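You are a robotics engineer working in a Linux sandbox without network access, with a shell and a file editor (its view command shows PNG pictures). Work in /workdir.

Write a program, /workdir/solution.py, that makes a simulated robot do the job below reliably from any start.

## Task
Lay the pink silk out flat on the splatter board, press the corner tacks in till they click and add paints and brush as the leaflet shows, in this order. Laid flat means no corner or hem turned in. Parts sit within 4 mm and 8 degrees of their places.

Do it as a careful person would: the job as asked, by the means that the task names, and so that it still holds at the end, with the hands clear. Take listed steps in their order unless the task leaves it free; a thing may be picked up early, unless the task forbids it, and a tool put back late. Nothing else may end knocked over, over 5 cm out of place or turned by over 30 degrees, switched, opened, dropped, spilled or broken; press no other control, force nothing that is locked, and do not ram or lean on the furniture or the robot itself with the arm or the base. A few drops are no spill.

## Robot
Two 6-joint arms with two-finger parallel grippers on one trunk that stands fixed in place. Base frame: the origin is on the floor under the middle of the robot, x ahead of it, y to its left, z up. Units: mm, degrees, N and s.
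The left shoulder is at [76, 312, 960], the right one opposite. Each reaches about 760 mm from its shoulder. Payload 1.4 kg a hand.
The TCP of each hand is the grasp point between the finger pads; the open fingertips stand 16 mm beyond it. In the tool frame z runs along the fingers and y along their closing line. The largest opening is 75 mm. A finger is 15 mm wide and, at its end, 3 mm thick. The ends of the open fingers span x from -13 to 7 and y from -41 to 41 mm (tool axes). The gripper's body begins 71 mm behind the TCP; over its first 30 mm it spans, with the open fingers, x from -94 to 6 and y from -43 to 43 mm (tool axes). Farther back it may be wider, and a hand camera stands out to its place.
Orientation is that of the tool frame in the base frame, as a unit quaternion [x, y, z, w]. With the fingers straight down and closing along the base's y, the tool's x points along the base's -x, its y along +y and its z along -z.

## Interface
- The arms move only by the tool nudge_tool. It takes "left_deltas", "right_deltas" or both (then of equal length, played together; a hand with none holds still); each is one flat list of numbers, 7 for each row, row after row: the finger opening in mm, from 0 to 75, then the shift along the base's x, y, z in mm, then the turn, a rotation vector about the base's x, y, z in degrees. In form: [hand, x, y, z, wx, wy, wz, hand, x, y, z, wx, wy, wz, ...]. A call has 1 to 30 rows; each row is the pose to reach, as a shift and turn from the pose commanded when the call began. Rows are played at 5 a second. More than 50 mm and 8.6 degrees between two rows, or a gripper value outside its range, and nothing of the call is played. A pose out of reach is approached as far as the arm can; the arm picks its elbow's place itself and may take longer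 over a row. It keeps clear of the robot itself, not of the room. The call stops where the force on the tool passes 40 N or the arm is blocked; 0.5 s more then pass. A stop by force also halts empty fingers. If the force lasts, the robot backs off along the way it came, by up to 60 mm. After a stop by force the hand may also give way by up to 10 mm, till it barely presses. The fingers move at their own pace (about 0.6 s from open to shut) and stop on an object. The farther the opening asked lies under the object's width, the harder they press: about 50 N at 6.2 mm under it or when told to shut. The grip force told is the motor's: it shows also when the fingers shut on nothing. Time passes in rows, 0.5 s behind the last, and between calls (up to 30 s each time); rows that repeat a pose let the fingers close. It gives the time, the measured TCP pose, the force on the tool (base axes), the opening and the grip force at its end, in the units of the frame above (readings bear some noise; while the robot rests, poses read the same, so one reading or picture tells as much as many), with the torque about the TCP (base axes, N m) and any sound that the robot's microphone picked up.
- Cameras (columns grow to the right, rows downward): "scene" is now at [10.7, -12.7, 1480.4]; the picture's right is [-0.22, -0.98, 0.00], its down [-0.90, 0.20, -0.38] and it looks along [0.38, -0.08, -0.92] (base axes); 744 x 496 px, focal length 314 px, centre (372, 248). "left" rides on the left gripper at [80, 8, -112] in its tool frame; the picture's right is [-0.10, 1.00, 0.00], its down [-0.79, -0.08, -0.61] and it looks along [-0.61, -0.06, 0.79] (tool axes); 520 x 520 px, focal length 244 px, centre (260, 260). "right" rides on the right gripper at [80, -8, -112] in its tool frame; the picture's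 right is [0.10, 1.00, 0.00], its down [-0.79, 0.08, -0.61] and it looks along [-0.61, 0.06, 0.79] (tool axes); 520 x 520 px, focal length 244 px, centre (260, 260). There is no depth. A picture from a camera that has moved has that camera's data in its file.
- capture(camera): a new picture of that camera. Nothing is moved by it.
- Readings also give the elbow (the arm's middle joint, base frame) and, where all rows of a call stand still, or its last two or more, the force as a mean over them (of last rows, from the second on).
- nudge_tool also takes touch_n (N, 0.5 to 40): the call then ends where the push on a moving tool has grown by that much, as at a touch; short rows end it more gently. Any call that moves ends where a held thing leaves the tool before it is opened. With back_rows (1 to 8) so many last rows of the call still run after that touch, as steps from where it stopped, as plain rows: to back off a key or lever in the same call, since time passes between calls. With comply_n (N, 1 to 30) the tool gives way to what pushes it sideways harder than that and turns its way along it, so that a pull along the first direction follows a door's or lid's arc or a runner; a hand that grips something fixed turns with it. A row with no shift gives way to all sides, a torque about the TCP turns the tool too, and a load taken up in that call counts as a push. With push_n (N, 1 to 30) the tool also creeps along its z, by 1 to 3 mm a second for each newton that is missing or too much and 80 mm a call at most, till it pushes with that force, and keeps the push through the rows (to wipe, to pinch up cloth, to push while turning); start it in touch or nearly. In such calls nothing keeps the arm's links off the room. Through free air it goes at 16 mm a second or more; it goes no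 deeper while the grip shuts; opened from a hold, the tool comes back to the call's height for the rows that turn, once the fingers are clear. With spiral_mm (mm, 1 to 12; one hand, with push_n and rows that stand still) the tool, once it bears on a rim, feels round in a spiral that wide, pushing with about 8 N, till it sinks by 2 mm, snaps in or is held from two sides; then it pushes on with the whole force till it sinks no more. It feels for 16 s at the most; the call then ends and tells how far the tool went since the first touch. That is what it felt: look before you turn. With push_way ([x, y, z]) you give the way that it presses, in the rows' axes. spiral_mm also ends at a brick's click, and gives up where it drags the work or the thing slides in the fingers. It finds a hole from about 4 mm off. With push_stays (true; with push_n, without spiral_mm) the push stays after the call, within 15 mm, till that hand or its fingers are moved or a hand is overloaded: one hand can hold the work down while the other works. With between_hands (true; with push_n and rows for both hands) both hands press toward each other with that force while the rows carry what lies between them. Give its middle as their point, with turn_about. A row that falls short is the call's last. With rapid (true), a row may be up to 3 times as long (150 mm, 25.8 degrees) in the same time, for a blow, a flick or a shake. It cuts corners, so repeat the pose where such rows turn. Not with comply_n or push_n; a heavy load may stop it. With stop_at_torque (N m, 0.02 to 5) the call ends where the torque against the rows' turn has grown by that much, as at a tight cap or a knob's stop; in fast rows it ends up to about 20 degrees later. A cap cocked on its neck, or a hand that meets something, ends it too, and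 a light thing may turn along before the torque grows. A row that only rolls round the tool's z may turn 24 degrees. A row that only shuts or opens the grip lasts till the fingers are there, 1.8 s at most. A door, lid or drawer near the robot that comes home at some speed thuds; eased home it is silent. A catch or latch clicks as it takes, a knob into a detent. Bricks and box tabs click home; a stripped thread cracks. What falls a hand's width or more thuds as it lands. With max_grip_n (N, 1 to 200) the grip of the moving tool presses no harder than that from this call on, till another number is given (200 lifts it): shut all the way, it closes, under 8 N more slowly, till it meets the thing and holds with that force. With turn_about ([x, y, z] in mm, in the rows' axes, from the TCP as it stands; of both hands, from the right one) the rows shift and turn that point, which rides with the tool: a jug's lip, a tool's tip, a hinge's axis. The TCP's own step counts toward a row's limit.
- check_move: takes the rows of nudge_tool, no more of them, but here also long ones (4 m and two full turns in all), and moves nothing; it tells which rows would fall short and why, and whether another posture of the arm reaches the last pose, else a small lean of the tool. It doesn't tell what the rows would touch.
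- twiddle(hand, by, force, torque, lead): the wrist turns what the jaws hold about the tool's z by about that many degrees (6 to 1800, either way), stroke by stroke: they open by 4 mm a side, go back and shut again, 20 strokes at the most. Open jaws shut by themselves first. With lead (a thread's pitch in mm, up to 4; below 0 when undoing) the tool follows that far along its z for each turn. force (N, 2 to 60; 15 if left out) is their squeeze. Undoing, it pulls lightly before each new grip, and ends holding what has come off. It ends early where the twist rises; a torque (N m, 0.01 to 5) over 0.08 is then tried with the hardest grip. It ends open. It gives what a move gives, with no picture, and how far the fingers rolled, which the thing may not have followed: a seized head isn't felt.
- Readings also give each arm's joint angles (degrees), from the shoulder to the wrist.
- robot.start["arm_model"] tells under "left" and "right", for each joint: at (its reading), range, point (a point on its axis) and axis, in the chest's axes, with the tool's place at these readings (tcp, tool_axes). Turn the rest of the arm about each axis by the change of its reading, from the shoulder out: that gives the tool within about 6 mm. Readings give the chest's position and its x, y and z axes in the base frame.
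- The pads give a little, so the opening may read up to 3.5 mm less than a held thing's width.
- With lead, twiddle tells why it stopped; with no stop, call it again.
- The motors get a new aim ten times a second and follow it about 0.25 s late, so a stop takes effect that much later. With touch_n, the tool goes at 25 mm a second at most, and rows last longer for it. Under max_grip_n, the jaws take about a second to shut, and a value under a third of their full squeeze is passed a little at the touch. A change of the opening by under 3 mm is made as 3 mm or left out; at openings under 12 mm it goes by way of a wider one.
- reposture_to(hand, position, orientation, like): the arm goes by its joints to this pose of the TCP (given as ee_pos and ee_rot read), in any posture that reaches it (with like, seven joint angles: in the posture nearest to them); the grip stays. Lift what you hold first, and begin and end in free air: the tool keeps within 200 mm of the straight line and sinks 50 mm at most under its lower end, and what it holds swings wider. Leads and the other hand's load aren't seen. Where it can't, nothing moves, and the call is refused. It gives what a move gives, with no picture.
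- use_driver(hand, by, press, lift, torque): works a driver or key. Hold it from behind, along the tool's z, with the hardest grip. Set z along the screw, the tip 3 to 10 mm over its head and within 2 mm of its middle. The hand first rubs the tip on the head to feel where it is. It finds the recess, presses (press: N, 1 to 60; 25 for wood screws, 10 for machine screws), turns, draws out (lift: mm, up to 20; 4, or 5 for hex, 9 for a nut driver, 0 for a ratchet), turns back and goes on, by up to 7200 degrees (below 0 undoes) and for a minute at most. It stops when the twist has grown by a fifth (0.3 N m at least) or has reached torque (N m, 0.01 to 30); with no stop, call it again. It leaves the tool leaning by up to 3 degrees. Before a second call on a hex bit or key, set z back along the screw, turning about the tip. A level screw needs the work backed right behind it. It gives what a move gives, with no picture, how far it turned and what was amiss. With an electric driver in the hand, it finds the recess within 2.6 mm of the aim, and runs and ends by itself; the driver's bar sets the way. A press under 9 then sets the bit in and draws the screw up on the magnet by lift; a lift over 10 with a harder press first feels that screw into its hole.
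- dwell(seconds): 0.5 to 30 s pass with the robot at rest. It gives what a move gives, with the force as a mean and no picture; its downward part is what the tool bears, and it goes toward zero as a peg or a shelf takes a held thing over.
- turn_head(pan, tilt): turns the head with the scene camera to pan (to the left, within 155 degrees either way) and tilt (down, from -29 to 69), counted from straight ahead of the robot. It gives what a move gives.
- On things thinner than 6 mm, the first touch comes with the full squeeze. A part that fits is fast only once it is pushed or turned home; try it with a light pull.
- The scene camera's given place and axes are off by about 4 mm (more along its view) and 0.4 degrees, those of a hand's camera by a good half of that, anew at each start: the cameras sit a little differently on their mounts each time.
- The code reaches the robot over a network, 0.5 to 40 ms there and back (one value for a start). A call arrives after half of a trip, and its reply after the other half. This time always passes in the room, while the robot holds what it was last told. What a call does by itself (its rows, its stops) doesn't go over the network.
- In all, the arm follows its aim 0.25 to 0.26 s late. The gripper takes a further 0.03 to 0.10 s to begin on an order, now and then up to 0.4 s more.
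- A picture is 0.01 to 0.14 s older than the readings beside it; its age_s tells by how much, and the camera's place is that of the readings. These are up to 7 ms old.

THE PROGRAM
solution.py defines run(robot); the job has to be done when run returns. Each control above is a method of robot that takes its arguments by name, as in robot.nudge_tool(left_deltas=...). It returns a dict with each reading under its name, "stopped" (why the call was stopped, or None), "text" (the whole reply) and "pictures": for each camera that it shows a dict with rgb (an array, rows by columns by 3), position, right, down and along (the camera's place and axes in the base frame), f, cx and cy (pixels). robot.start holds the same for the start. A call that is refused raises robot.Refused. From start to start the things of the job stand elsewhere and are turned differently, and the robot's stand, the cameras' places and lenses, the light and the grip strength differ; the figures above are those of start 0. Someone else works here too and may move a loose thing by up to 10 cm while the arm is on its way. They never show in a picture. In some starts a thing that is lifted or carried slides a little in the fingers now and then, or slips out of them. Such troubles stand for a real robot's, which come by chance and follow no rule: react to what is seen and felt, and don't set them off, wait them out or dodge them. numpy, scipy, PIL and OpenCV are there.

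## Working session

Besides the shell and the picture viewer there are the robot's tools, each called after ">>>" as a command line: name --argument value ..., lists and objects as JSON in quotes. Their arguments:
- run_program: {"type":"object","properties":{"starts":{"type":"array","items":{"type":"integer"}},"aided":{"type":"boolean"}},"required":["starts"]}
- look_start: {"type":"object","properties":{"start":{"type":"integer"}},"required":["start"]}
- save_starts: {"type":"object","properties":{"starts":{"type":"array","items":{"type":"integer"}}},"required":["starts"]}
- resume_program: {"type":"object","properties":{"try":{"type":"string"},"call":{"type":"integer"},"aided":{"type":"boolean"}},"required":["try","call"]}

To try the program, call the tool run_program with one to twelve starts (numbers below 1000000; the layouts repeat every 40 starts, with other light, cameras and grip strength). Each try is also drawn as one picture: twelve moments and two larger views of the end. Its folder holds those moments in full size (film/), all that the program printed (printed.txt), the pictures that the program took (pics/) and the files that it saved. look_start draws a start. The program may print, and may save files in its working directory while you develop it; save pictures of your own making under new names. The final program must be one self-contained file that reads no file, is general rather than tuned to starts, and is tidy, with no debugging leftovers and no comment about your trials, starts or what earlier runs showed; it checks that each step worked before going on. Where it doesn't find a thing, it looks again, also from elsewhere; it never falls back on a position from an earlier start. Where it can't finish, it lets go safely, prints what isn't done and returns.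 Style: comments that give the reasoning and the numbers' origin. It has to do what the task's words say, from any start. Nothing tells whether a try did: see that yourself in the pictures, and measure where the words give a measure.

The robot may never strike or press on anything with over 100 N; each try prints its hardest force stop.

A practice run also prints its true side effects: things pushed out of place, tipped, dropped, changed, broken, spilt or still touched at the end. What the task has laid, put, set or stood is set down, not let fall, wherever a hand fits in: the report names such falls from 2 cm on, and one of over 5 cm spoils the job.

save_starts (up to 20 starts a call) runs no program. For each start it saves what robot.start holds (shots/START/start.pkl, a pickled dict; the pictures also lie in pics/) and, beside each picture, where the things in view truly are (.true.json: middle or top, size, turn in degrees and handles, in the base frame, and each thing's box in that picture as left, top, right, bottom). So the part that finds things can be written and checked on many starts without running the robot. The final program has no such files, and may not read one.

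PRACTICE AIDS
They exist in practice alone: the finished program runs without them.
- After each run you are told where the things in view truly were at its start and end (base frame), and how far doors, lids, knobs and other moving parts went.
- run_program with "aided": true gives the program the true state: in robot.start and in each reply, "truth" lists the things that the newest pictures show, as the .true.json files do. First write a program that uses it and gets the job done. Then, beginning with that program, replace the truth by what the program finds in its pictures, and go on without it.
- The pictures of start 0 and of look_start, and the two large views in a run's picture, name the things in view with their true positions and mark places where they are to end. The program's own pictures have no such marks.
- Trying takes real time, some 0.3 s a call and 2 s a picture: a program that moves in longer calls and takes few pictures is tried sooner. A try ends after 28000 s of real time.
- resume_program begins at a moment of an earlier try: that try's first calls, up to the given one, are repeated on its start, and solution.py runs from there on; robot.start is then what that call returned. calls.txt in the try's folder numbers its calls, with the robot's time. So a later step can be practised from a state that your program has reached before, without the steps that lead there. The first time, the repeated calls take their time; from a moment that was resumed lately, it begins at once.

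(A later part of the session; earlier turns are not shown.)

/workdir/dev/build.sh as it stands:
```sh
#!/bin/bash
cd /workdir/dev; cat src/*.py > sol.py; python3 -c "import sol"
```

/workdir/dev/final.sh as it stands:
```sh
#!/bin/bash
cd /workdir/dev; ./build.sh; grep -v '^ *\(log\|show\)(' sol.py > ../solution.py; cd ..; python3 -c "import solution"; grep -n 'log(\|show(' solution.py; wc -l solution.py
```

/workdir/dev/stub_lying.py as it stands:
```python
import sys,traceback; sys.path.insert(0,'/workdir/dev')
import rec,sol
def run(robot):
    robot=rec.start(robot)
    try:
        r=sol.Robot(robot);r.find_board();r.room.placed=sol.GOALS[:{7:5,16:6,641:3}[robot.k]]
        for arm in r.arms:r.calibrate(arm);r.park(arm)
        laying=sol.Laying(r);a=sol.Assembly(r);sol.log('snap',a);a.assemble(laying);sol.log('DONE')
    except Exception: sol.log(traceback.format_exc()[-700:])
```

```bash
cd /workdir/dev; sed -i 's/{7:5,16:6,641:3}/{7:5,16:6,641:3,660:3,20:3}/' stub_lying.py; sed -n 1,60p rec.py; cp stub_lying.py ../solution.py; tail -3 ../runs/067_start660/calls.txt; cat ../runs/067_start660/printed.txt
```

```text
"""Recorder for practice runs: wraps the robot, logs to out.txt, pickles views."""
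import sys,pickle,time,traceback,numpy as np
np.set_printoptions(precision=1,suppress=True,linewidth=200)
import sol
class Rec:
    def __init__(s,robot):
        s._r=robot;s.start=robot.start;s.Refused=robot.Refused;s.n=0;s.truth=robot.start.get('truth');s.f=open('replies.pkl','wb');s.t=0
        pickle.dump((0,'start',{},robot.start),s.f)
    def __getattr__(s,name):
        def f(**kw):
            s.n+=1
            r=getattr(s._r,name)(**kw);s.truth=r.get('truth',s.truth);s.t=r.get('t',s.t)
            pickle.dump((s.n,name,kw,r),s.f);s.f.flush()
            if name!='check_move':
                odd=[l for l in r['text'].split('\n') if not l.startswith(('stops so far','t:','left_','right_','chest','head','taken','left joints','right joints'))]
                if odd or r['stopped']: print(f'  [{s.n}]',r['stopped'],'|'.join(odd)[:260])
            return r
        return f
def tsilk():
    s=[t for t in R.truth or [] if t['name']=='pink silk']
    return f"T{(np.array(s[0]['own_corners'])-R.B).round().astype(int).tolist()} {s[0]['lies_open']} top{s[0]['top_z']-760:.0f}".replace(', ',' ') if s else ''
def fmt(x):
    if isinstance(x,sol.Assembly):snap(x);return ''
    if isinstance(x,sol.Silk):
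        m=x.miss
        if m<15:return f"lack {x.lacks[:2]} short {x.shortfalls.ravel()} miss {m:.1f} "+tsilk()
        return f'lack {x.lacks[:2].round()} '+tsilk()
    if isinstance(x,sol.Part):
        s=f'<{x.name} {x.centre} tilt {sol.angle_between(x.axis,sol.UP):.0f}@{sol.bearing(x.axis):.0f} q{x.quality:.2f}'
        T=[t for t in R.truth or [] if x.name.split()[-1]==t['name'].split()[-1] and (x.shape is not sol.POT or x.colour in t['name'])]
        if T:
            t=min(T,key=lambda t:sol.norm(t['centre']-R.B-x.centre));s+=f" err {x.centre-(t['centre']-R.B)} t{t['tilt']}"
        return s+'>'
    return round(float(x),2) if isinstance(x,(float,np.floating)) else x
def start(robot):
    global R
    sys.stdout=open('out.txt','w',buffering=1);R=Rec(robot)
    import os
    R.k=int(os.getcwd().split('start')[-1].split('_')[0]);R.B=LAY[R.k%40][0]
    sol.log=lambda *a:print(f'[{R.n} {R.t:.0f}s]',*[fmt(x) for x in a])
    init=sol.Robot.__init__
    def ini(s,r):init(s,r);R.rob=s
    sol.Robot.__init__=ini
    def show(t,*arms):
        for a in arms:R.capture(camera=a.name)
        R.capture(camera='scene');sol.log(t,tsilk(),*[a.force for a in arms])
    sol.show=show
    ov=sol.Robot.overview
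    def o(s):
        v=ov(s);v.n=R.n;pickle.dump(dict(n=R.n,cam='scene',p=v.p,R=v.R,free=np.packbits(v.free>0),gain=v.gain,truth=R.truth),vf);vf.flush();return v
    sol.Robot.overview=o
    vf=open('views.pkl','wb');look=sol.Arm.look
    def lk(s,*a,**k):
        n=len(s.sightings);v=look(s,*a,**k);v.n=R.n
        pickle.dump(dict(n=R.n,cam=s.name,p=v.p,R=v.R,free=np.packbits(v.free>0),tcp=s.pose(),width=s.width,board=len(s.sightings)>n,local=s.local,gain=v.gain,held=s.held and (s.held.foot,s.held.axis),truth=R.truth),vf);vf.flush();return v
    sol.Arm.look=lk
    return R
sol.Shape.__reduce__=lambda s:{id(sol.TACK):'TACK',id(sol.POT):'POT',id(sol.BRUSH):'BRUSH'}[id(s)]
sol.Link.__getstate__=lambda s:dict(s.__dict__,robot=None)
def snap(o):
785 1396.4 s nudge_tool
786 1396.4 s capture
787 1401.9 s nudge_tool
Stopped, as no hand can take the tack to its place. Not done: tack, red pot, blue pot, black pot, yellow pot, brush.
```

>>> resume_program --try "067_start660" --call 728 --aided true

```text
start 660: the program ran to its end; ended at 1969 s after 503 calls; force stops 0; side effects: none; picture: runs/068_start660/film.png
truly, at the start (base frame, mm): pink silk middle [463.0, -341.0, 757.0], its own corners [[489.0, -279.0, 740.0], [502.0, -408.0, 740.0], [393.0, -440.0, 740.0], [397.0, -228.0, 742.0]], 43% lying open; splatter board top [500.0, -40.0, 760.0], turned -90.0 degrees; red paint pot middle [698.0, 334.0, 760.0], turned 122.0 degrees; blue paint pot middle [321.0, 208.0, 760.0], turned 152.0 degrees; black paint pot middle [364.0, 406.0, 760.0], turned -75.0 degrees; yellow paint pot middle [587.0, 226.0, 760.0], turned -67.0 degrees; white splatter brush middle [605.0, 438.0, 754.0], turned -93.0 degrees; silk tack middle [542.0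, 306.0, 759.0], turned 174.0 degrees; silk tack middle [466.0, 457.0, 759.0], turned -72.0 degrees; silk tack middle [421.0, 213.0, 757.0], turned -75.0 degrees; silk tack middle [494.0, 227.0, 756.0], turned 55.0 degrees; tack block middle [390.0, 305.0, 749.0], turned -90.0 degrees; brush rest middle [599.0, 439.0, 747.0], turned -93.0 degrees
truly, at the end (base frame, mm): pink silk middle [501.0, -39.0, 760.0], its own corners [[625.0, 84.0, 760.0], [624.0, -164.0, 760.0], [376.0, -162.0, 760.0], [378.0, 86.0, 761.0]], 100% lying open; splatter board top [500.0, -40.0, 760.0], turned -90.0 degrees; red paint pot middle [554.0, 159.0, 769.0], turned 87.0 degrees; blue paint pot middle [496.0, 159.0, 769.0], turned 127.0 degrees; black paint pot middle [438.0, 159.0, 769.0], turned -139.0 degrees; yellow paint pot middle [380.0, 158.0, 769.0], turned -6.0 degrees; white splatter brush middle [618.0, 158.0, 841.0], turned -141.0 degrees; silk tack middle [631.0, -135.0, 768.0], turned 65.0 degrees; silk tack middle [369.0, 55.0, 768.0], turned 67.0 degrees; silk tack middle [631.0, 55.0, 768.0], turned 176.0 degrees; silk tack middle [369.0, -135.0, 768.0], turned -5.0 degrees; tack block middle [399.0, 285.0, 749.0], turned -104.0 degrees
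```

```bash
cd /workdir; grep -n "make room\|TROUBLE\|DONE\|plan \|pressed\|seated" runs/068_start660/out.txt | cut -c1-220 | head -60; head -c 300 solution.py
```

```text
10:[48 1369s] plan inf left -70.0 [-131.   95.    9.] [0. 0. 1.]
12:[52 1388s] make room <blue pot [-179.1  247.4   -0.6] tilt 0@165 q0.64 err [ 0.9 -0.6 -0.6] t0> 5.0 left [ 48. 372.   0.]
20:[94 1438s] plan 39.48 right -95.0 [-144.  -228.    -1.2] [-0.4  0.7  0.6]
28:[139 1511s] plan 2.31 left 10.0 [-131.   95.    9.] [0. 0. 1.]
36:[178 1559s] pressed 15 [-2.4  0.4 17.1] True <tack [-131.4   96.3    5.6] tilt 0@-103 q0.00 err [-0.4  1.3 -2.4] t1>
37:[184 1563s] seated <tack [-131.    95.1    7.4] tilt 1@127 q0.94 err [ 0.   0.1 -0.6] t0>
40:[191 1582s] plan 5.74 left 45.0 [ 55.  198.    9.5] [0. 0. 1.]
47:[229 1616s] seated <red pot [ 54.9 198.5   8.6] tilt 1@-7 q0.95 err [ 0.9 -0.5 -0.4] t0>
49:[234 1629s] plan 3.38 left 20.0 [ -3.  198.    9.5] [0. 0. 1.]
62:[304 1700s] seated <blue pot [ -2.6 198.8   8.2] tilt 2@-154 q0.96 err [ 1.4 -0.2 -0.8] t0>
64:[309 1712s] plan 3.68 left 10.0 [-61.  198.    9.5] [0. 0. 1.]
71:[347 1747s] seated <black pot [-61.5 198.5   8.2] tilt 1@-144 q1.00 err [ 0.5 -0.5 -0.8] t0>
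73:[352 1760s] plan 5.33 left 25.0 [-119.   198.     9.5] [0. 0. 1.]
81:[390 1801s] seated <yellow pot [-119.4  198.     8.7] tilt 1@-176 q0.90 err [ 0.6 -0.  -0.3] t0>
83:[395 1814s] plan 22.68 left 110.0 [-12. 432. -14.] [ 0.9 -0.5  0. ]
91:[436 1870s] plan 6.68 left 85.0 [119.  198.   81.5] [0. 0. 1.]
98:[474 1909s] seated <brush [118.3 197.3  81.5] tilt 0@-71 q0.79 err [ 0.3 -0.7  0.5] t0>
99:[501 1957s] seated <tack [131.  -94.9   7.5] tilt 1@-157 q0.97 err [-0.   0.1 -0.5] t0>
100:[501 1957s] seated <tack [-131.   -95.     7.4] tilt 0@-82 q0.76 err [-0.   0.  -0.6] t0>
101:[501 1957s] seated <tack [131.1  95.    7.2] tilt 1@-70 q0.96 err [ 0.1 -0.  -0.8] t0>
102:[501 1957s] seated <tack [-130.9   95.2    7.3] tilt 1@-49 q0.86 err [ 0.1  0.2 -0.7] t0>
103:[501 1957s] seated <red pot [ 55.1 198.7   8. ] tilt 1@-164 q1.00 err [ 1.1 -0.3 -1. ] t0>
104:[501 1957s] seated <blue pot [ -3.3 198.7   8.5] tilt 1@-159 q1.00 err [ 0.7 -0.3 -0.5] t0>
105:[501 1957s] seated <black pot [-61.7 198.6   8. ] tilt 1@-78 q0.96 err [ 0.3 -0.4 -1. ] t0>
106:[501 1957s] seated <yellow pot [-119.4  198.3    8.7] tilt 1@-125 q0.98 err [ 0.6  0.3 -0.3] t0>
107:[501 1957s] seated <brush [117.9 197.3  81.5] tilt 0@-176 q0.78 err [-0.1 -0.7  0.5] t0>
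109:[503 1969s] DONE
import sys,traceback; sys.path.insert(0,'/workdir/dev')
import rec,sol
def run(robot):
    robot=rec.start(robot)
    try:
        r=sol.Robot(robot);r.find_board();r.room.placed=sol.GOALS[:{7:5,16:6,641:3,660:3,20:3}[robot.k]]
        for arm in r.arms:r.calibrate(arm);r.park(arm)
        laying=so
```

View /workdir/runs/068_start660/film.png

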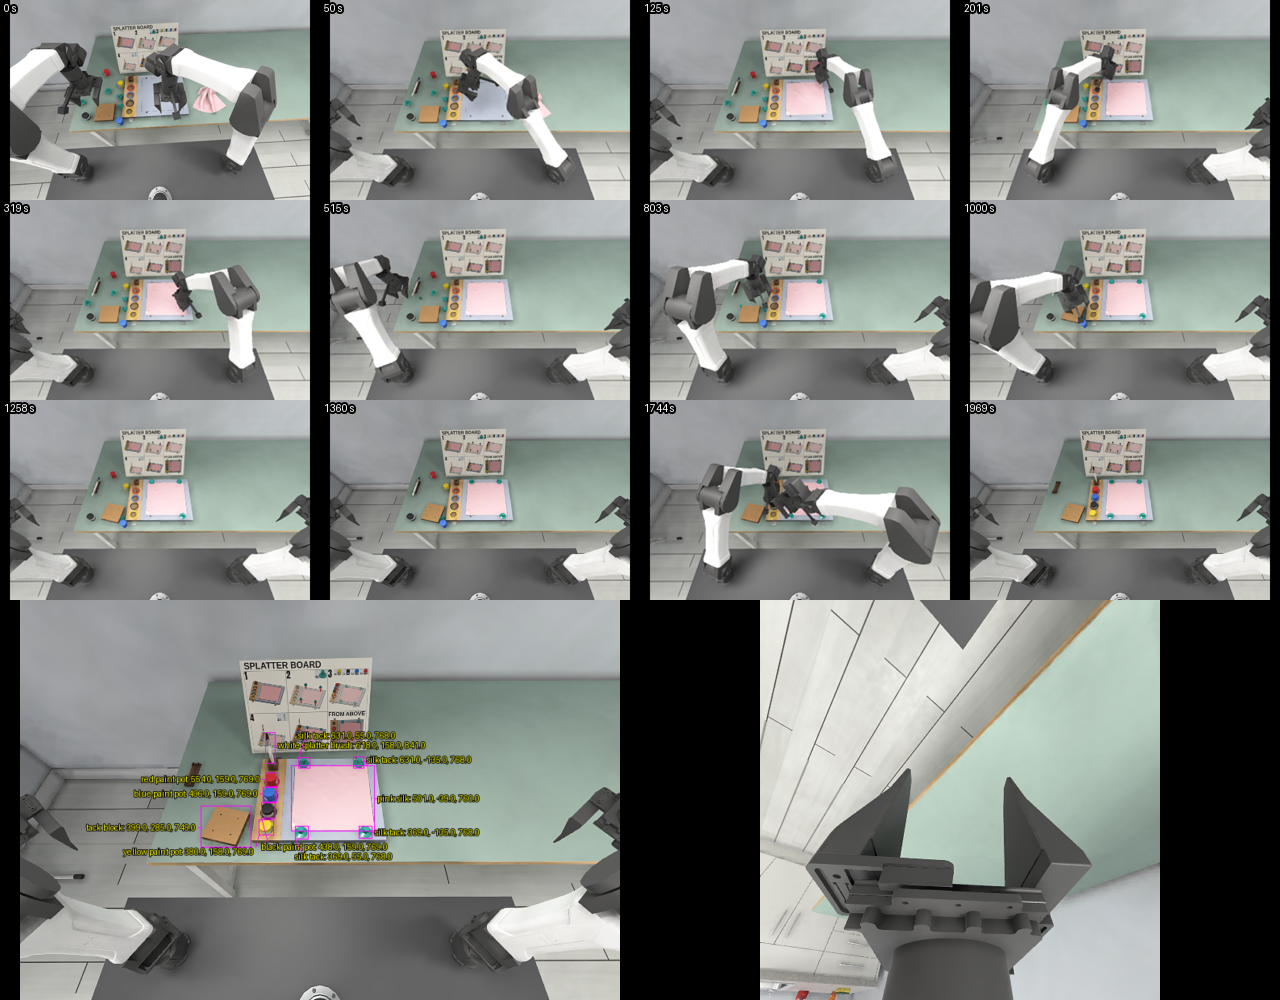

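```bash
cd /workdir/dev; ./final.sh; cd ..; awk 'length>120' solution.py; cp solution.py dev/solution_069.py; rm -rf dev/src_069; cp -r dev/src dev/src_069; diff solution.py dev/solution_067.py; grep -n "open(\|pickle\|truth\|import " solution.py
```

```text
2271 solution.py
113a114,117
> def wrap(degrees):
>     return (degrees + 180) % 360 - 180
> 
> 
2132,2150d2135
<     def make_room(self, part, goal):
<         """Set aside a loose neighbour that keeps the hands off the part. False if there is none."""
<         room = self.room
<         # The hand's body reaches about 100 mm out from its fingers.
<         for other in [one for one in room.loose if 0 < norm(one.centre - part.centre) < 130 and not one.stuck]:
<             room.loose.remove(other)
<             in_the_way = room.plan(part, goal)[0] < np.inf
<             room.loose.append(other)
<             for stop in room.stopovers(other, room.nearer(other))[:1] if in_the_way else ():
<                 self.examine(other)
<                 cost, arm, held, place = room.plan(other, stop)
<                 if cost < np.inf:
<                     self.pick(arm, other, held)
<                     self.place(arm, place)
<                     self.release(arm)
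<                     room.loose.append(place.at(place.foot, place.axis))
<                     return True
<         return False
< 
2168,2170c2153
<                 if not self.make_room(part, goal):
<                     break
<                 continue
---
>                 break
6:from contextlib import suppress
7:from copy import copy
9:import cv2
10:import numpy as np
11:from scipy.spatial.distance import cdist
12:from scipy.spatial.transform import Rotation
```

>>> run_program --starts '[672,673,674,675,676,677,678,679,680,681,682,683]'

```text
start 672: the program ran to its end; ended at 822 s after 603 calls; force stops 0; side effects: none; picture: runs/069_start672/film.png
truly, at the start (base frame, mm): pink silk middle [413.0, -491.0, 757.0], its own corners [[439.0, -429.0, 740.0], [452.0, -558.0, 740.0], [343.0, -590.0, 740.0], [347.0, -378.0, 742.0]], 43% lying open; splatter board top [450.0, -190.0, 760.0], turned -90.0 degrees; red paint pot middle [708.0, 71.0, 760.0], turned -1.0 degrees; blue paint pot middle [587.0, 249.0, 760.0], turned -30.0 degrees; black paint pot middle [341.0, 313.0, 760.0], turned 40.0 degrees; yellow paint pot middle [545.0, 106.0, 760.0], turned -85.0 degrees; white splatter brush middle [462.0, 282.0, 754.0], turned -63.0 degrees; silk tack middle [263.0, 296.0, 759.0], turned -9.0 degrees; silk tack middle [419.0, 78.0, 759.0], turned 148.0 degrees; silk tack middle [457.0, 168.0, 759.0], turned -68.0 degrees; silk tack middle [303.0, 211.0, 756.0], turned 9.0 degrees; brush rest middle [456.0, 280.0, 747.0], turned -63.0 degrees; tack block middle [334.0, 144.0, 749.0], turned -89.0 degrees
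truly, at the end (base frame, mm): pink silk middle [450.0, -188.0, 760.0], its own corners [[572.0, -64.0, 760.0], [575.0, -311.0, 760.0], [327.0, -312.0, 760.0], [326.0, -65.0, 761.0]], 100% lying open; splatter board top [450.0, -190.0, 760.0], turned -90.0 degrees; red paint pot middle [504.0, 8.0, 769.0], turned 29.0 degrees; blue paint pot middle [446.0, 8.0, 769.0], turned -14.0 degrees; black paint pot middle [388.0, 9.0, 769.0], turned 75.0 degrees; yellow paint pot middle [331.0, 9.0, 769.0], turned -80.0 degrees; white splatter brush middle [568.0, 8.0, 841.0], turned -124.0 degrees; silk tack middle [581.0, -95.0, 768.0], turned -88.0 degrees; silk tack middle [319.0, -285.0, 768.0], turned 108.0 degrees; silk tack middle [581.0, -285.0, 768.0], turned -112.0 degrees; silk tack middle [319.0, -95.0, 768.0], turned -60.0 degrees; brush rest middle [457.0, 279.0, 747.0], turned -63.0 degrees
The splatter board is set up.

start 673: the program ran to its end; ended at 1136 s after 789 calls; force stops 0; side effects: none; picture: runs/069_start673/film.png
truly, at the start (base frame, mm): pink silk middle [363.0, -391.0, 757.0], its own corners [[389.0, -329.0, 740.0], [402.0, -459.0, 740.0], [293.0, -491.0, 740.0], [297.0, -278.0, 742.0]], 43% lying open; splatter board top [400.0, -90.0, 760.0], turned -90.0 degrees; red paint pot middle [445.0, 275.0, 760.0], turned 114.0 degrees; blue paint pot middle [430.0, 203.0, 760.0], turned 61.0 degrees; black paint pot middle [335.0, 418.0, 760.0], turned -169.0 degrees; yellow paint pot middle [526.0, 306.0, 760.0], turned -96.0 degrees; white splatter brush middle [474.0, 384.0, 754.0], turned -95.0 degrees; silk tack middle [233.0, 358.0, 759.0], turned -2.0 degrees; silk tack middle [337.0, 164.0, 757.0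], turned 26.0 degrees; silk tack middle [490.0, 163.0, 757.0], turned -168.0 degrees; silk tack middle [209.0, 279.0, 759.0], turned -78.0 degrees; tack block middle [290.0, 255.0, 749.0], turned -90.0 degrees; brush rest middle [468.0, 385.0, 747.0], turned -95.0 degrees
truly, at the end (base frame, mm): pink silk middle [401.0, -90.0, 760.0], its own corners [[525.0, 33.0, 760.0], [524.0, -215.0, 760.0], [276.0, -212.0, 760.0], [279.0, 35.0, 761.0]], 100% lying open; splatter board top [400.0, -90.0, 760.0], turned -90.0 degrees; red paint pot middle [454.0, 108.0, 769.0], turned 69.0 degrees; blue paint pot middle [397.0, 108.0, 769.0], turned 56.0 degrees; black paint pot middle [339.0, 108.0, 769.0], turned -169.0 degrees; yellow paint pot middle [280.0, 108.0, 769.0], turned -71.0 degrees; white splatter brush middle [517.0, 107.0, 841.0], turned -141.0 degrees; silk tack middle [531.0, 5.0, 768.0], turned -161.0 degrees; silk tack middle [531.0, -185.0, 768.0], turned -12.0 degrees; silk tack middle [269.0, -185.0, 768.0], turned 96.0 degrees; silk tack middle [269.0, 5.0, 768.0], turned -154.0 degrees; tack block middle [290.0, 255.0, 749.0], turned -90.0 degrees; brush rest middle [468.0, 385.0, 747.0], turned -95.0 degrees
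The splatter board is set up.

start 674: the program ran to its end; ended at 708 s after 437 calls; force stops 0; side effects: none; picture: runs/069_start674/film.png
truly, at the start (base frame, mm): pink silk middle [363.0, -341.0, 757.0], its own corners [[389.0, -279.0, 740.0], [402.0, -408.0, 740.0], [293.0, -440.0, 740.0], [297.0, -228.0, 742.0]], 43% lying open; splatter board top [400.0, -40.0, 760.0], turned -90.0 degrees; red paint pot middle [465.0, 346.0, 760.0], turned -84.0 degrees; blue paint pot middle [453.0, 473.0, 760.0], turned -96.0 degrees; black paint pot middle [418.0, 276.0, 760.0], turned 1.0 degrees; yellow paint pot middle [513.0, 219.0, 760.0], turned -40.0 degrees; white splatter brush middle [363.0, 420.0, 754.0], turned -90.0 degrees; silk tack middle [443.0, 213.0, 757.0], turned -48.0 degrees; silk tack middle [539.0, 375.0, 759.0], turned 25.0 degrees; silk tack middle [317.0, 203.0, 766.0], turned 20.0 degrees; silk tack middle [227.0, 227.0, 759.0], turned -72.0 degrees; tack block middle [290.0, 305.0, 749.0], turned -90.0 degrees; brush rest middle [357.0, 421.0, 747.0], turned -90.0 degrees
truly, at the end (base frame, mm): pink silk middle [401.0, -41.0, 761.0], its own corners [[524.0, 83.0, 760.0], [524.0, -165.0, 760.0], [276.0, -163.0, 760.0], [278.0, 85.0, 762.0]], 100% lying open; splatter board top [400.0, -40.0, 760.0], turned -90.0 degrees; red paint pot middle [465.0, 346.0, 760.0], turned -84.0 degrees; blue paint pot middle [453.0, 473.0, 760.0], turned -96.0 degrees; black paint pot middle [418.0, 276.0, 760.0], turned 1.0 degrees; yellow paint pot middle [513.0, 219.0, 760.0], turned -40.0 degrees; white splatter brush middle [363.0, 420.0, 754.0], turned -90.0 degrees; silk tack middle [269.0, -135.0, 768.0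], turned -66.0 degrees; silk tack middle [558.0, 317.0, 737.0], turned 29.0 degrees; silk tack middle [531.0, -135.0, 768.0], turned -45.0 degrees; silk tack middle [531.0, 55.0, 768.0], turned -149.0 degrees; brush rest middle [357.0, 421.0, 747.0], turned -90.0 degrees; tack block middle [290.0, 305.0, 749.0], turned -90.0 degrees
Stopped, as the tack is stuck in the table. Not done: tack, red pot, blue pot, black pot, yellow pot, brush.

start 675: the program ran to its end; ended at 1048 s after 719 calls; force stops 0; side effects: none; picture: runs/069_start675/film.png
truly, at the start (base frame, mm): pink silk middle [313.0, -341.0, 757.0], its own corners [[339.0, -279.0, 740.0], [352.0, -409.0, 740.0], [243.0, -441.0, 740.0], [247.0, -228.0, 742.0]], 43% lying open; splatter board top [350.0, -40.0, 760.0], turned -90.0 degrees; red paint pot middle [375.0, 296.0, 760.0], turned 99.0 degrees; blue paint pot middle [524.0, 359.0, 760.0], turned -112.0 degrees; black paint pot middle [180.0, 433.0, 760.0], turned 143.0 degrees; yellow paint pot middle [461.0, 272.0, 760.0], turned -41.0 degrees; white splatter brush middle [432.0, 416.0, 754.0], turned -95.0 degrees; silk tack middle [332.0, 221.0, 759.0], turned -142.0 degrees; silk tack middle [335.0, 365.0, 759.0], turned 1.0 degrees; silk tack middle [184.0, 204.0, 758.0], turned -93.0 degrees; silk tack middle [258.0, 429.0, 759.0], turned -44.0 degrees; tack block middle [240.0, 305.0, 749.0], turned -90.0 degrees; brush rest middle [426.0, 417.0, 747.0], turned -95.0 degrees
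truly, at the end (base frame, mm): pink silk middle [350.0, -40.0, 761.0], its own corners [[474.0, 83.0, 760.0], [472.0, -164.0, 760.0], [226.0, -164.0, 760.0], [226.0, 82.0, 763.0]], 100% lying open; splatter board top [350.0, -40.0, 760.0], turned -90.0 degrees; red paint pot middle [405.0, 158.0, 769.0], turned 114.0 degrees; blue paint pot middle [346.0, 159.0, 769.0], turned -62.0 degrees; black paint pot middle [289.0, 158.0, 769.0], turned 113.0 degrees; yellow paint pot middle [231.0, 158.0, 769.0], turned -46.0 degrees; white splatter brush middle [468.0, 157.0, 841.0], turned -131.0 degrees; silk tack middle [481.0, -135.0, 768.0], turned 167.0 degrees; silk tack middle [219.0, -135.0, 768.0], turned -49.0 degrees; silk tack middle [219.0, 55.0, 768.0], turned 45.0 degrees; silk tack middle [481.0, 55.0, 768.0], turned -50.0 degrees; tack block middle [240.0, 305.0, 749.0], turned -90.0 degrees; brush rest middle [426.0, 417.0, 747.0], turned -95.0 degrees
The splatter board is set up.

start 676: the program ran to its end; ended at 847 s after 610 calls; force stops 0; side effects: none; picture: runs/069_start676/film.png
truly, at the start (base frame, mm): pink silk middle [413.0, -491.0, 757.0], its own corners [[439.0, -429.0, 740.0], [452.0, -559.0, 740.0], [343.0, -591.0, 740.0], [347.0, -378.0, 742.0]], 43% lying open; splatter board top [450.0, -190.0, 760.0], turned -90.0 degrees; red paint pot middle [509.0, 196.0, 760.0], turned 18.0 degrees; blue paint pot middle [612.0, 124.0, 760.0], turned 85.0 degrees; black paint pot middle [319.0, 262.0, 760.0], turned -91.0 degrees; yellow paint pot middle [545.0, 90.0, 760.0], turned 129.0 degrees; white splatter brush middle [436.0, 262.0, 754.0], turned -97.0 degrees; silk tack middle [650.0, 249.0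, 759.0], turned -19.0 degrees; silk tack middle [441.0, 135.0, 759.0], turned -25.0 degrees; silk tack middle [433.0, 84.0, 756.0], turned -173.0 degrees; silk tack middle [379.0, 322.0, 759.0], turned -97.0 degrees; tack block middle [340.0, 155.0, 749.0], turned -90.0 degrees; brush rest middle [430.0, 263.0, 747.0], turned -97.0 degrees
truly, at the end (base frame, mm): pink silk middle [449.0, -190.0, 761.0], its own corners [[573.0, -67.0, 760.0], [572.0, -314.0, 760.0], [324.0, -312.0, 760.0], [327.0, -65.0, 761.0]], 100% lying open; splatter board top [450.0, -190.0, 760.0], turned -90.0 degrees; red paint pot middle [504.0, 8.0, 769.0], turned 77.0 degrees; blue paint pot middle [446.0, 8.0, 769.0], turned 80.0 degrees; black paint pot middle [390.0, 8.0, 769.0], turned -85.0 degrees; yellow paint pot middle [331.0, 8.0, 769.0], turned -166.0 degrees; white splatter brush middle [569.0, 8.0, 841.0], turned -125.0 degrees; silk tack middle [319.0, -285.0, 768.0], turned -74.0 degrees; silk tack middle [581.0, -285.0, 768.0], turned -105.0 degrees; silk tack middle [319.0, -95.0, 768.0], turned 143.0 degrees; silk tack middle [581.0, -95.0, 768.0], turned -86.0 degrees; brush rest middle [430.0, 263.0, 747.0], turned -97.0 degrees; tack block middle [340.0, 155.0, 749.0], turned -90.0 degrees
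The splatter board is set up.

start 677: the program ran to its end; ended at 1007 s after 720 calls; force stops 0; side effects: none; picture: runs/069_start677/film.png
truly, at the start (base frame, mm): pink silk middle [313.0, -291.0, 757.0], its own corners [[339.0, -229.0, 740.0], [352.0, -359.0, 740.0], [243.0, -391.0, 740.0], [247.0, -178.0, 742.0]], 43% lying open; splatter board top [350.0, 10.0, 760.0], turned -90.0 degrees; red paint pot middle [239.0, 498.0, 760.0], turned 176.0 degrees; blue paint pot middle [584.0, 335.0, 760.0], turned -178.0 degrees; black paint pot middle [486.0, 407.0, 760.0], turned -133.0 degrees; yellow paint pot middle [437.0, 325.0, 760.0], turned -145.0 degrees; white splatter brush middle [425.0, 472.0, 754.0], turned -92.0 degrees; silk tack middle [358.0, 288.0, 756.0], turned -34.0 degrees; silk tack middle [461.0, 263.0, 757.0], turned -28.0 degrees; silk tack middle [371.0, 542.0, 759.0], turned 25.0 degrees; silk tack middle [178.0, 492.0, 759.0], turned 162.0 degrees; tack block middle [240.0, 355.0, 749.0], turned -90.0 degrees; brush rest middle [419.0, 472.0, 747.0], turned -92.0 degrees; splatter board leaflet middle [650.0, -72.0, 873.0], turned -88.0 degrees
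truly, at the end (base frame, mm): pink silk middle [351.0, 10.0, 760.0], its own corners [[474.0, 134.0, 760.0], [475.0, -113.0, 760.0], [228.0, -113.0, 760.0], [226.0, 135.0, 762.0]], 100% lying open; splatter board top [350.0, 10.0, 760.0], turned -90.0 degrees; red paint pot middle [405.0, 207.0, 769.0], turned 96.0 degrees; blue paint pot middle [347.0, 208.0, 769.0], turned 177.0 degrees; black paint pot middle [289.0, 208.0, 769.0], turned -123.0 degrees; yellow paint pot middle [231.0, 209.0, 769.0], turned -161.0 degrees; white splatter brush middle [468.0, 207.0, 841.0], turned -141.0 degrees; silk tack middle [219.0, -85.0, 768.0], turned 62.0 degrees; silk tack middle [481.0, 105.0, 768.0], turned -6.0 degrees; silk tack middle [481.0, -85.0, 768.0], turned -70.0 degrees; silk tack middle [219.0, 105.0, 768.0], turned 52.0 degrees; tack block middle [240.0, 355.0, 749.0], turned -90.0 degrees; brush rest middle [419.0, 472.0, 747.0], turned -92.0 degrees
The splatter board is set up.

start 678: the program ran to its end; ended at 1084 s after 787 calls; force stops 0; side effects: none; picture: runs/069_start678/film.png
truly, at the start (base frame, mm): pink silk middle [463.0, -441.0, 757.0], its own corners [[489.0, -379.0, 740.0], [502.0, -509.0, 740.0], [393.0, -541.0, 740.0], [397.0, -328.0, 742.0]], 43% lying open; splatter board top [500.0, -140.0, 760.0], turned -90.0 degrees; red paint pot middle [353.0, 331.0, 760.0], turned -125.0 degrees; blue paint pot middle [481.0, 233.0, 760.0], turned 65.0 degrees; black paint pot middle [542.0, 234.0, 760.0], turned -26.0 degrees; yellow paint pot middle [763.0, 194.0, 760.0], turned 94.0 degrees; white splatter brush middle [568.0, 311.0, 754.0], turned -95.0 degrees; silk tack middle [461.0, 124.0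, 756.0], turned -1.0 degrees; silk tack middle [607.0, 226.0, 759.0], turned 18.0 degrees; silk tack middle [354.0, 129.0, 759.0], turned -67.0 degrees; silk tack middle [549.0, 128.0, 756.0], turned -134.0 degrees; tack block middle [390.0, 205.0, 749.0], turned -90.0 degrees; brush rest middle [562.0, 312.0, 747.0], turned -95.0 degrees
truly, at the end (base frame, mm): pink silk middle [501.0, -140.0, 761.0], its own corners [[625.0, -16.0, 760.0], [624.0, -264.0, 760.0], [377.0, -264.0, 760.0], [377.0, -16.0, 761.0]], 100% lying open; splatter board top [500.0, -140.0, 760.0], turned -90.0 degrees; red paint pot middle [555.0, 58.0, 769.0], turned -120.0 degrees; blue paint pot middle [496.0, 58.0, 769.0], turned 64.0 degrees; black paint pot middle [439.0, 58.0, 769.0], turned -1.0 degrees; yellow paint pot middle [380.0, 58.0, 769.0], turned 89.0 degrees; white splatter brush middle [618.0, 57.0, 841.0], turned -141.0 degrees; silk tack middle [369.0, -45.0, 768.0], turned -11.0 degrees; silk tack middle [631.0, -45.0, 768.0], turned 13.0 degrees; silk tack middle [631.0, -235.0, 768.0], turned -158.0 degrees; silk tack middle [369.0, -235.0, 768.0], turned 137.0 degrees; tack block middle [390.0, 205.0, 749.0], turned -90.0 degrees
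The splatter board is set up.

start 679: the program ran to its end; ended at 995 s after 672 calls; force stops 0; side effects: none; picture: runs/069_start679/film.png
truly, at the start (base frame, mm): pink silk middle [413.0, -391.0, 757.0], its own corners [[439.0, -329.0, 740.0], [452.0, -459.0, 740.0], [343.0, -491.0, 740.0], [347.0, -278.0, 742.0]], 43% lying open; splatter board top [450.0, -90.0, 760.0], turned -90.0 degrees; red paint pot middle [463.0, 230.0, 760.0], turned -23.0 degrees; blue paint pot middle [585.0, 397.0, 760.0], turned 148.0 degrees; black paint pot middle [644.0, 222.0, 760.0], turned 117.0 degrees; yellow paint pot middle [485.0, 307.0, 760.0], turned -10.0 degrees; white splatter brush middle [456.0, 370.0, 754.0], turned -94.0 degrees; silk tack middle [295.0, 393.0, 759.0], turned -157.0 degrees; silk tack middle [290.0, 194.0, 757.0], turned 91.0 degrees; silk tack middle [541.0, 229.0, 759.0], turned 116.0 degrees; silk tack middle [275.0, 263.0, 756.0], turned -179.0 degrees; brush rest middle [450.0, 371.0, 747.0], turned -94.0 degrees; tack block middle [342.0, 252.0, 749.0], turned -102.0 degrees
truly, at the end (base frame, mm): pink silk middle [450.0, -90.0, 760.0], its own corners [[573.0, 34.0, 760.0], [574.0, -214.0, 760.0], [326.0, -213.0, 760.0], [328.0, 35.0, 761.0]], 100% lying open; splatter board top [450.0, -90.0, 760.0], turned -90.0 degrees; red paint pot middle [505.0, 108.0, 769.0], turned -5.0 degrees; blue paint pot middle [447.0, 108.0, 769.0], turned 128.0 degrees; black paint pot middle [388.0, 108.0, 769.0], turned 117.0 degrees; yellow paint pot middle [331.0, 109.0, 769.0], turned -70.0 degrees; white splatter brush middle [568.0, 107.0, 841.0], turned -124.0 degrees; silk tack middle [581.0, 5.0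, 768.0], turned 93.0 degrees; silk tack middle [319.0, 5.0, 768.0], turned 72.0 degrees; silk tack middle [319.0, -185.0, 768.0], turned 51.0 degrees; silk tack middle [581.0, -185.0, 768.0], turned 83.0 degrees; brush rest middle [450.0, 371.0, 747.0], turned -94.0 degrees; tack block middle [342.0, 252.0, 749.0], turned -102.0 degrees
The splatter board is set up.

start 680: the program ran to its end; ended at 859 s after 611 calls; force stops 0; side effects: none; picture: runs/069_start680/film.png
truly, at the start (base frame, mm): pink silk middle [463.0, -441.0, 757.0], its own corners [[489.0, -379.0, 740.0], [502.0, -508.0, 740.0], [393.0, -540.0, 740.0], [397.0, -328.0, 742.0]], 43% lying open; splatter board top [500.0, -140.0, 760.0], turned -90.0 degrees; red paint pot middle [499.0, 256.0, 760.0], turned 24.0 degrees; blue paint pot middle [633.0, 201.0, 760.0], turned 178.0 degrees; black paint pot middle [697.0, 285.0, 760.0], turned 103.0 degrees; yellow paint pot middle [531.0, 157.0, 760.0], turned -98.0 degrees; white splatter brush middle [566.0, 332.0, 754.0], turned -102.0 degrees; silk tack middle [299.0, 144.0, 759.0], turned 63.0 degrees; silk tack middle [399.0, 263.0, 764.0], turned -133.0 degrees; silk tack middle [398.0, 114.0, 757.0], turned 9.0 degrees; silk tack middle [594.0, 128.0, 756.0], turned 37.0 degrees; tack block middle [390.0, 205.0, 749.0], turned -90.0 degrees; brush rest middle [560.0, 334.0, 747.0], turned -102.0 degrees
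truly, at the end (base frame, mm): pink silk middle [500.0, -140.0, 760.0], its own corners [[624.0, -16.0, 760.0], [623.0, -264.0, 760.0], [375.0, -262.0, 760.0], [377.0, -15.0, 761.0]], 100% lying open; splatter board top [500.0, -140.0, 760.0], turned -90.0 degrees; red paint pot middle [555.0, 58.0, 769.0], turned 29.0 degrees; blue paint pot middle [497.0, 58.0, 769.0], turned -172.0 degrees; black paint pot middle [439.0, 58.0, 769.0], turned 103.0 degrees; yellow paint pot middle [381.0, 59.0, 769.0], turned -98.0 degrees; white splatter brush middle [618.0, 58.0, 841.0], turned -124.0 degrees; silk tack middle [631.0, -235.0, 768.0], turned 13.0 degrees; silk tack middle [369.0, -235.0, 768.0], turned 158.0 degrees; silk tack middle [369.0, -45.0, 768.0], turned 51.0 degrees; silk tack middle [631.0, -45.0, 768.0], turned -51.0 degrees; tack block middle [390.0, 205.0, 749.0], turned -90.0 degrees
The splatter board is set up.

start 681: the program ran to its end; ended at 843 s after 613 calls; force stops 0; side effects: none; picture: runs/069_start681/film.png
truly, at the start (base frame, mm): pink silk middle [413.0, -391.0, 757.0], its own corners [[439.0, -329.0, 740.0], [452.0, -459.0, 740.0], [343.0, -491.0, 740.0], [347.0, -278.0, 742.0]], 43% lying open; splatter board top [450.0, -90.0, 760.0], turned -90.0 degrees; red paint pot middle [544.0, 197.0, 760.0], turned -78.0 degrees; blue paint pot middle [614.0, 269.0, 760.0], turned -70.0 degrees; black paint pot middle [479.0, 217.0, 760.0], turned -177.0 degrees; yellow paint pot middle [549.0, 267.0, 760.0], turned -92.0 degrees; white splatter brush middle [426.0, 385.0, 754.0], turned -94.0 degrees; silk tack middle [621.0, 368.0, 759.0], turned -79.0 degrees; silk tack middle [451.0, 283.0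, 759.0], turned 42.0 degrees; silk tack middle [288.0, 192.0, 764.0], turned 179.0 degrees; silk tack middle [289.0, 370.0, 759.0], turned -43.0 degrees; brush rest middle [420.0, 386.0, 747.0], turned -94.0 degrees; tack block middle [331.0, 252.0, 749.0], turned -87.0 degrees
truly, at the end (base frame, mm): pink silk middle [451.0, -89.0, 761.0], its own corners [[575.0, 34.0, 760.0], [574.0, -213.0, 760.0], [326.0, -211.0, 760.0], [328.0, 36.0, 761.0]], 100% lying open; splatter board top [450.0, -90.0, 760.0], turned -90.0 degrees; red paint pot middle [504.0, 108.0, 769.0], turned -27.0 degrees; blue paint pot middle [446.0, 108.0, 769.0], turned -70.0 degrees; black paint pot middle [389.0, 108.0, 769.0], turned 163.0 degrees; yellow paint pot middle [331.0, 109.0, 769.0], turned -81.0 degrees; white splatter brush middle [568.0, 107.0, 841.0], turned -120.0 degrees; silk tack middle [319.0, -185.0, 768.0], turned -164.0 degrees; silk tack middle [581.0, 5.0, 768.0], turned 18.0 degrees; silk tack middle [581.0, -185.0, 768.0], turned 104.0 degrees; silk tack middle [319.0, 5.0, 768.0], turned -157.0 degrees; brush rest middle [420.0, 385.0, 747.0], turned -94.0 degrees; tack block middle [331.0, 252.0, 749.0], turned -88.0 degrees
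The splatter board is set up.

start 682: the program ran to its end; ended at 949 s after 662 calls; force stops 0; side effects: none; picture: runs/069_start682/film.png
truly, at the start (base frame, mm): pink silk middle [363.0, -291.0, 757.0], its own corners [[389.0, -229.0, 740.0], [402.0, -359.0, 740.0], [293.0, -391.0, 740.0], [297.0, -178.0, 742.0]], 43% lying open; splatter board top [400.0, 10.0, 760.0], turned -90.0 degrees; red paint pot middle [411.0, 333.0, 760.0], turned -120.0 degrees; blue paint pot middle [641.0, 296.0, 760.0], turned -111.0 degrees; black paint pot middle [390.0, 406.0, 760.0], turned -69.0 degrees; yellow paint pot middle [543.0, 326.0, 760.0], turned 109.0 degrees; white splatter brush middle [499.0, 483.0, 754.0], turned -96.0 degrees; silk tack middle [400.0, 263.0, 757.0], turned 143.0 degrees; silk tack middle [301.0, 270.0, 759.0], turned -179.0 degrees; silk tack middle [232.0, 375.0, 764.0], turned -30.0 degrees; silk tack middle [320.0, 472.0, 759.0], turned 61.0 degrees; tack block middle [290.0, 355.0, 749.0], turned -90.0 degrees; brush rest middle [494.0, 484.0, 747.0], turned -96.0 degrees
truly, at the end (base frame, mm): pink silk middle [401.0, 10.0, 760.0], its own corners [[524.0, 133.0, 760.0], [524.0, -115.0, 760.0], [276.0, -114.0, 760.0], [277.0, 135.0, 761.0]], 100% lying open; splatter board top [400.0, 10.0, 760.0], turned -90.0 degrees; red paint pot middle [454.0, 208.0, 769.0], turned -75.0 degrees; blue paint pot middle [397.0, 209.0, 769.0], turned -111.0 degrees; black paint pot middle [338.0, 208.0, 769.0], turned -80.0 degrees; yellow paint pot middle [281.0, 208.0, 769.0], turned 105.0 degrees; white splatter brush middle [518.0, 208.0, 841.0], turned -150.0 degrees; silk tack middle [531.0, 105.0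, 768.0], turned 45.0 degrees; silk tack middle [269.0, -85.0, 768.0], turned -149.0 degrees; silk tack middle [269.0, 105.0, 768.0], turned -100.0 degrees; silk tack middle [531.0, -85.0, 768.0], turned -59.0 degrees; tack block middle [290.0, 355.0, 749.0], turned -90.0 degrees; brush rest middle [493.0, 484.0, 747.0], turned -97.0 degrees
The splatter board is set up.

start 683: the program ran to its end; ended at 1104 s after 786 calls; force stops 0; side effects: none; picture: runs/069_start683/film.png
truly, at the start (base frame, mm): pink silk middle [463.0, -341.0, 757.0], its own corners [[489.0, -279.0, 740.0], [502.0, -408.0, 740.0], [393.0, -440.0, 740.0], [397.0, -228.0, 742.0]], 43% lying open; splatter board top [500.0, -40.0, 760.0], turned -90.0 degrees; red paint pot middle [424.0, 470.0, 760.0], turned -141.0 degrees; blue paint pot middle [670.0, 322.0, 760.0], turned -173.0 degrees; black paint pot middle [632.0, 267.0, 760.0], turned 178.0 degrees; yellow paint pot middle [562.0, 278.0, 760.0], turned 43.0 degrees; white splatter brush middle [566.0, 410.0, 754.0], turned -73.0 degrees; silk tack middle [335.0, 411.0, 759.0], turned -41.0 degrees; silk tack middle [298.0, 291.0, 759.0], turned -117.0 degrees; silk tack middle [536.0, 214.0, 757.0], turned -102.0 degrees; silk tack middle [494.0, 288.0, 759.0], turned -62.0 degrees; tack block middle [390.0, 305.0, 749.0], turned -90.0 degrees; brush rest middle [560.0, 409.0, 747.0], turned -73.0 degrees
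truly, at the end (base frame, mm): pink silk middle [499.0, -40.0, 760.0], its own corners [[621.0, 87.0, 760.0], [624.0, -162.0, 760.0], [376.0, -165.0, 760.0], [373.0, 83.0, 761.0]], 100% lying open; splatter board top [500.0, -40.0, 760.0], turned -90.0 degrees; red paint pot middle [554.0, 159.0, 769.0], turned -171.0 degrees; blue paint pot middle [497.0, 158.0, 769.0], turned 169.0 degrees; black paint pot middle [438.0, 159.0, 769.0], turned -172.0 degrees; yellow paint pot middle [381.0, 159.0, 769.0], turned 47.0 degrees; white splatter brush middle [618.0, 158.0, 841.0], turned -137.0 degrees; silk tack middle [369.0, 55.0, 768.0], turned -146.0 degrees; silk tack middle [631.0, -135.0, 768.0], turned -156.0 degrees; silk tack middle [631.0, 55.0, 768.0], turned -165.0 degrees; silk tack middle [369.0, -135.0, 768.0], turned -117.0 degrees; tack block middle [390.0, 305.0, 749.0], turned -90.0 degrees; brush rest middle [561.0, 408.0, 747.0], turned -74.0 degrees
The splatter board is set up.
```

```bash
cd /workdir; cd dev; cat ends.py; cat raw.py; python3 ends.py '069*' 1; ls -la ../v/a.png ../v/b.png
```

```text
"""ends.py glob: last survey views of each run -> v/a.png (silk), v/b.png (pots, brush)"""
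import sys,glob,cv2,numpy as np
sys.path.insert(0,'/workdir/dev');import rec
A=[];B=[]
for d in sorted(glob.glob('/workdir/runs/'+sys.argv[1])):
    P=sorted(glob.glob(d+'/pics/*.png'),key=lambda f:int(f.split('/')[-1].split('_')[0]))
    s=[i for i,f in enumerate(P) if 'scene' in f][-2]
    for L,f,box in((A,P[s+int(sys.argv[2])],(20,380,70,450)),(B,P[s-1],(30,390,70,450))):
        im=cv2.imread(f)[box[0]:box[1],box[2]:box[3],::-1][::-1,::-1].copy();cv2.putText(im,d[-3:],(4,18),0,.6,(255,0,0),2);L.append(im)
rec.sheet('a',A,4);rec.sheet('b',B,4)
"""raw.py run cols scale a-b|n ... : pictures of any run by file number -> v/a.png"""
import sys,glob,cv2,numpy as np
sys.path.insert(0,'/workdir/dev');import rec
run,cols,sc=sys.argv[1],int(sys.argv[2]),float(sys.argv[3]);P={int(f.split('/')[-1].split('_')[0]):f for f in glob.glob(f'/workdir/runs/{run}/pics/*.png')};ims=[]
for a in sys.argv[4:]:
    a=[int(x) for x in a.split('-')]
    for n in range(a[0],a[-1]+1):
        if n in P:
            im=cv2.imread(P[n])[...,::-1];im=im[100:420,60:380] if 'scene' in P[n] else im[::-1,::-1]
            im=cv2.resize(im,(int(520*sc),)*2,interpolation=cv2.INTER_AREA if sc<1 else cv2.INTER_CUBIC);cv2.putText(im,P[n].split('/')[-1][:-4],(3,14),0,.5,(255,0,0),1);ims.append(im)
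rec.sheet('a',ims,cols)
-rw-r--r-- 1 agent agent 2392367 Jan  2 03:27 ../v/a.png
-rw-r--r-- 1 agent agent 2516753 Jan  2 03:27 ../v/b.png
```

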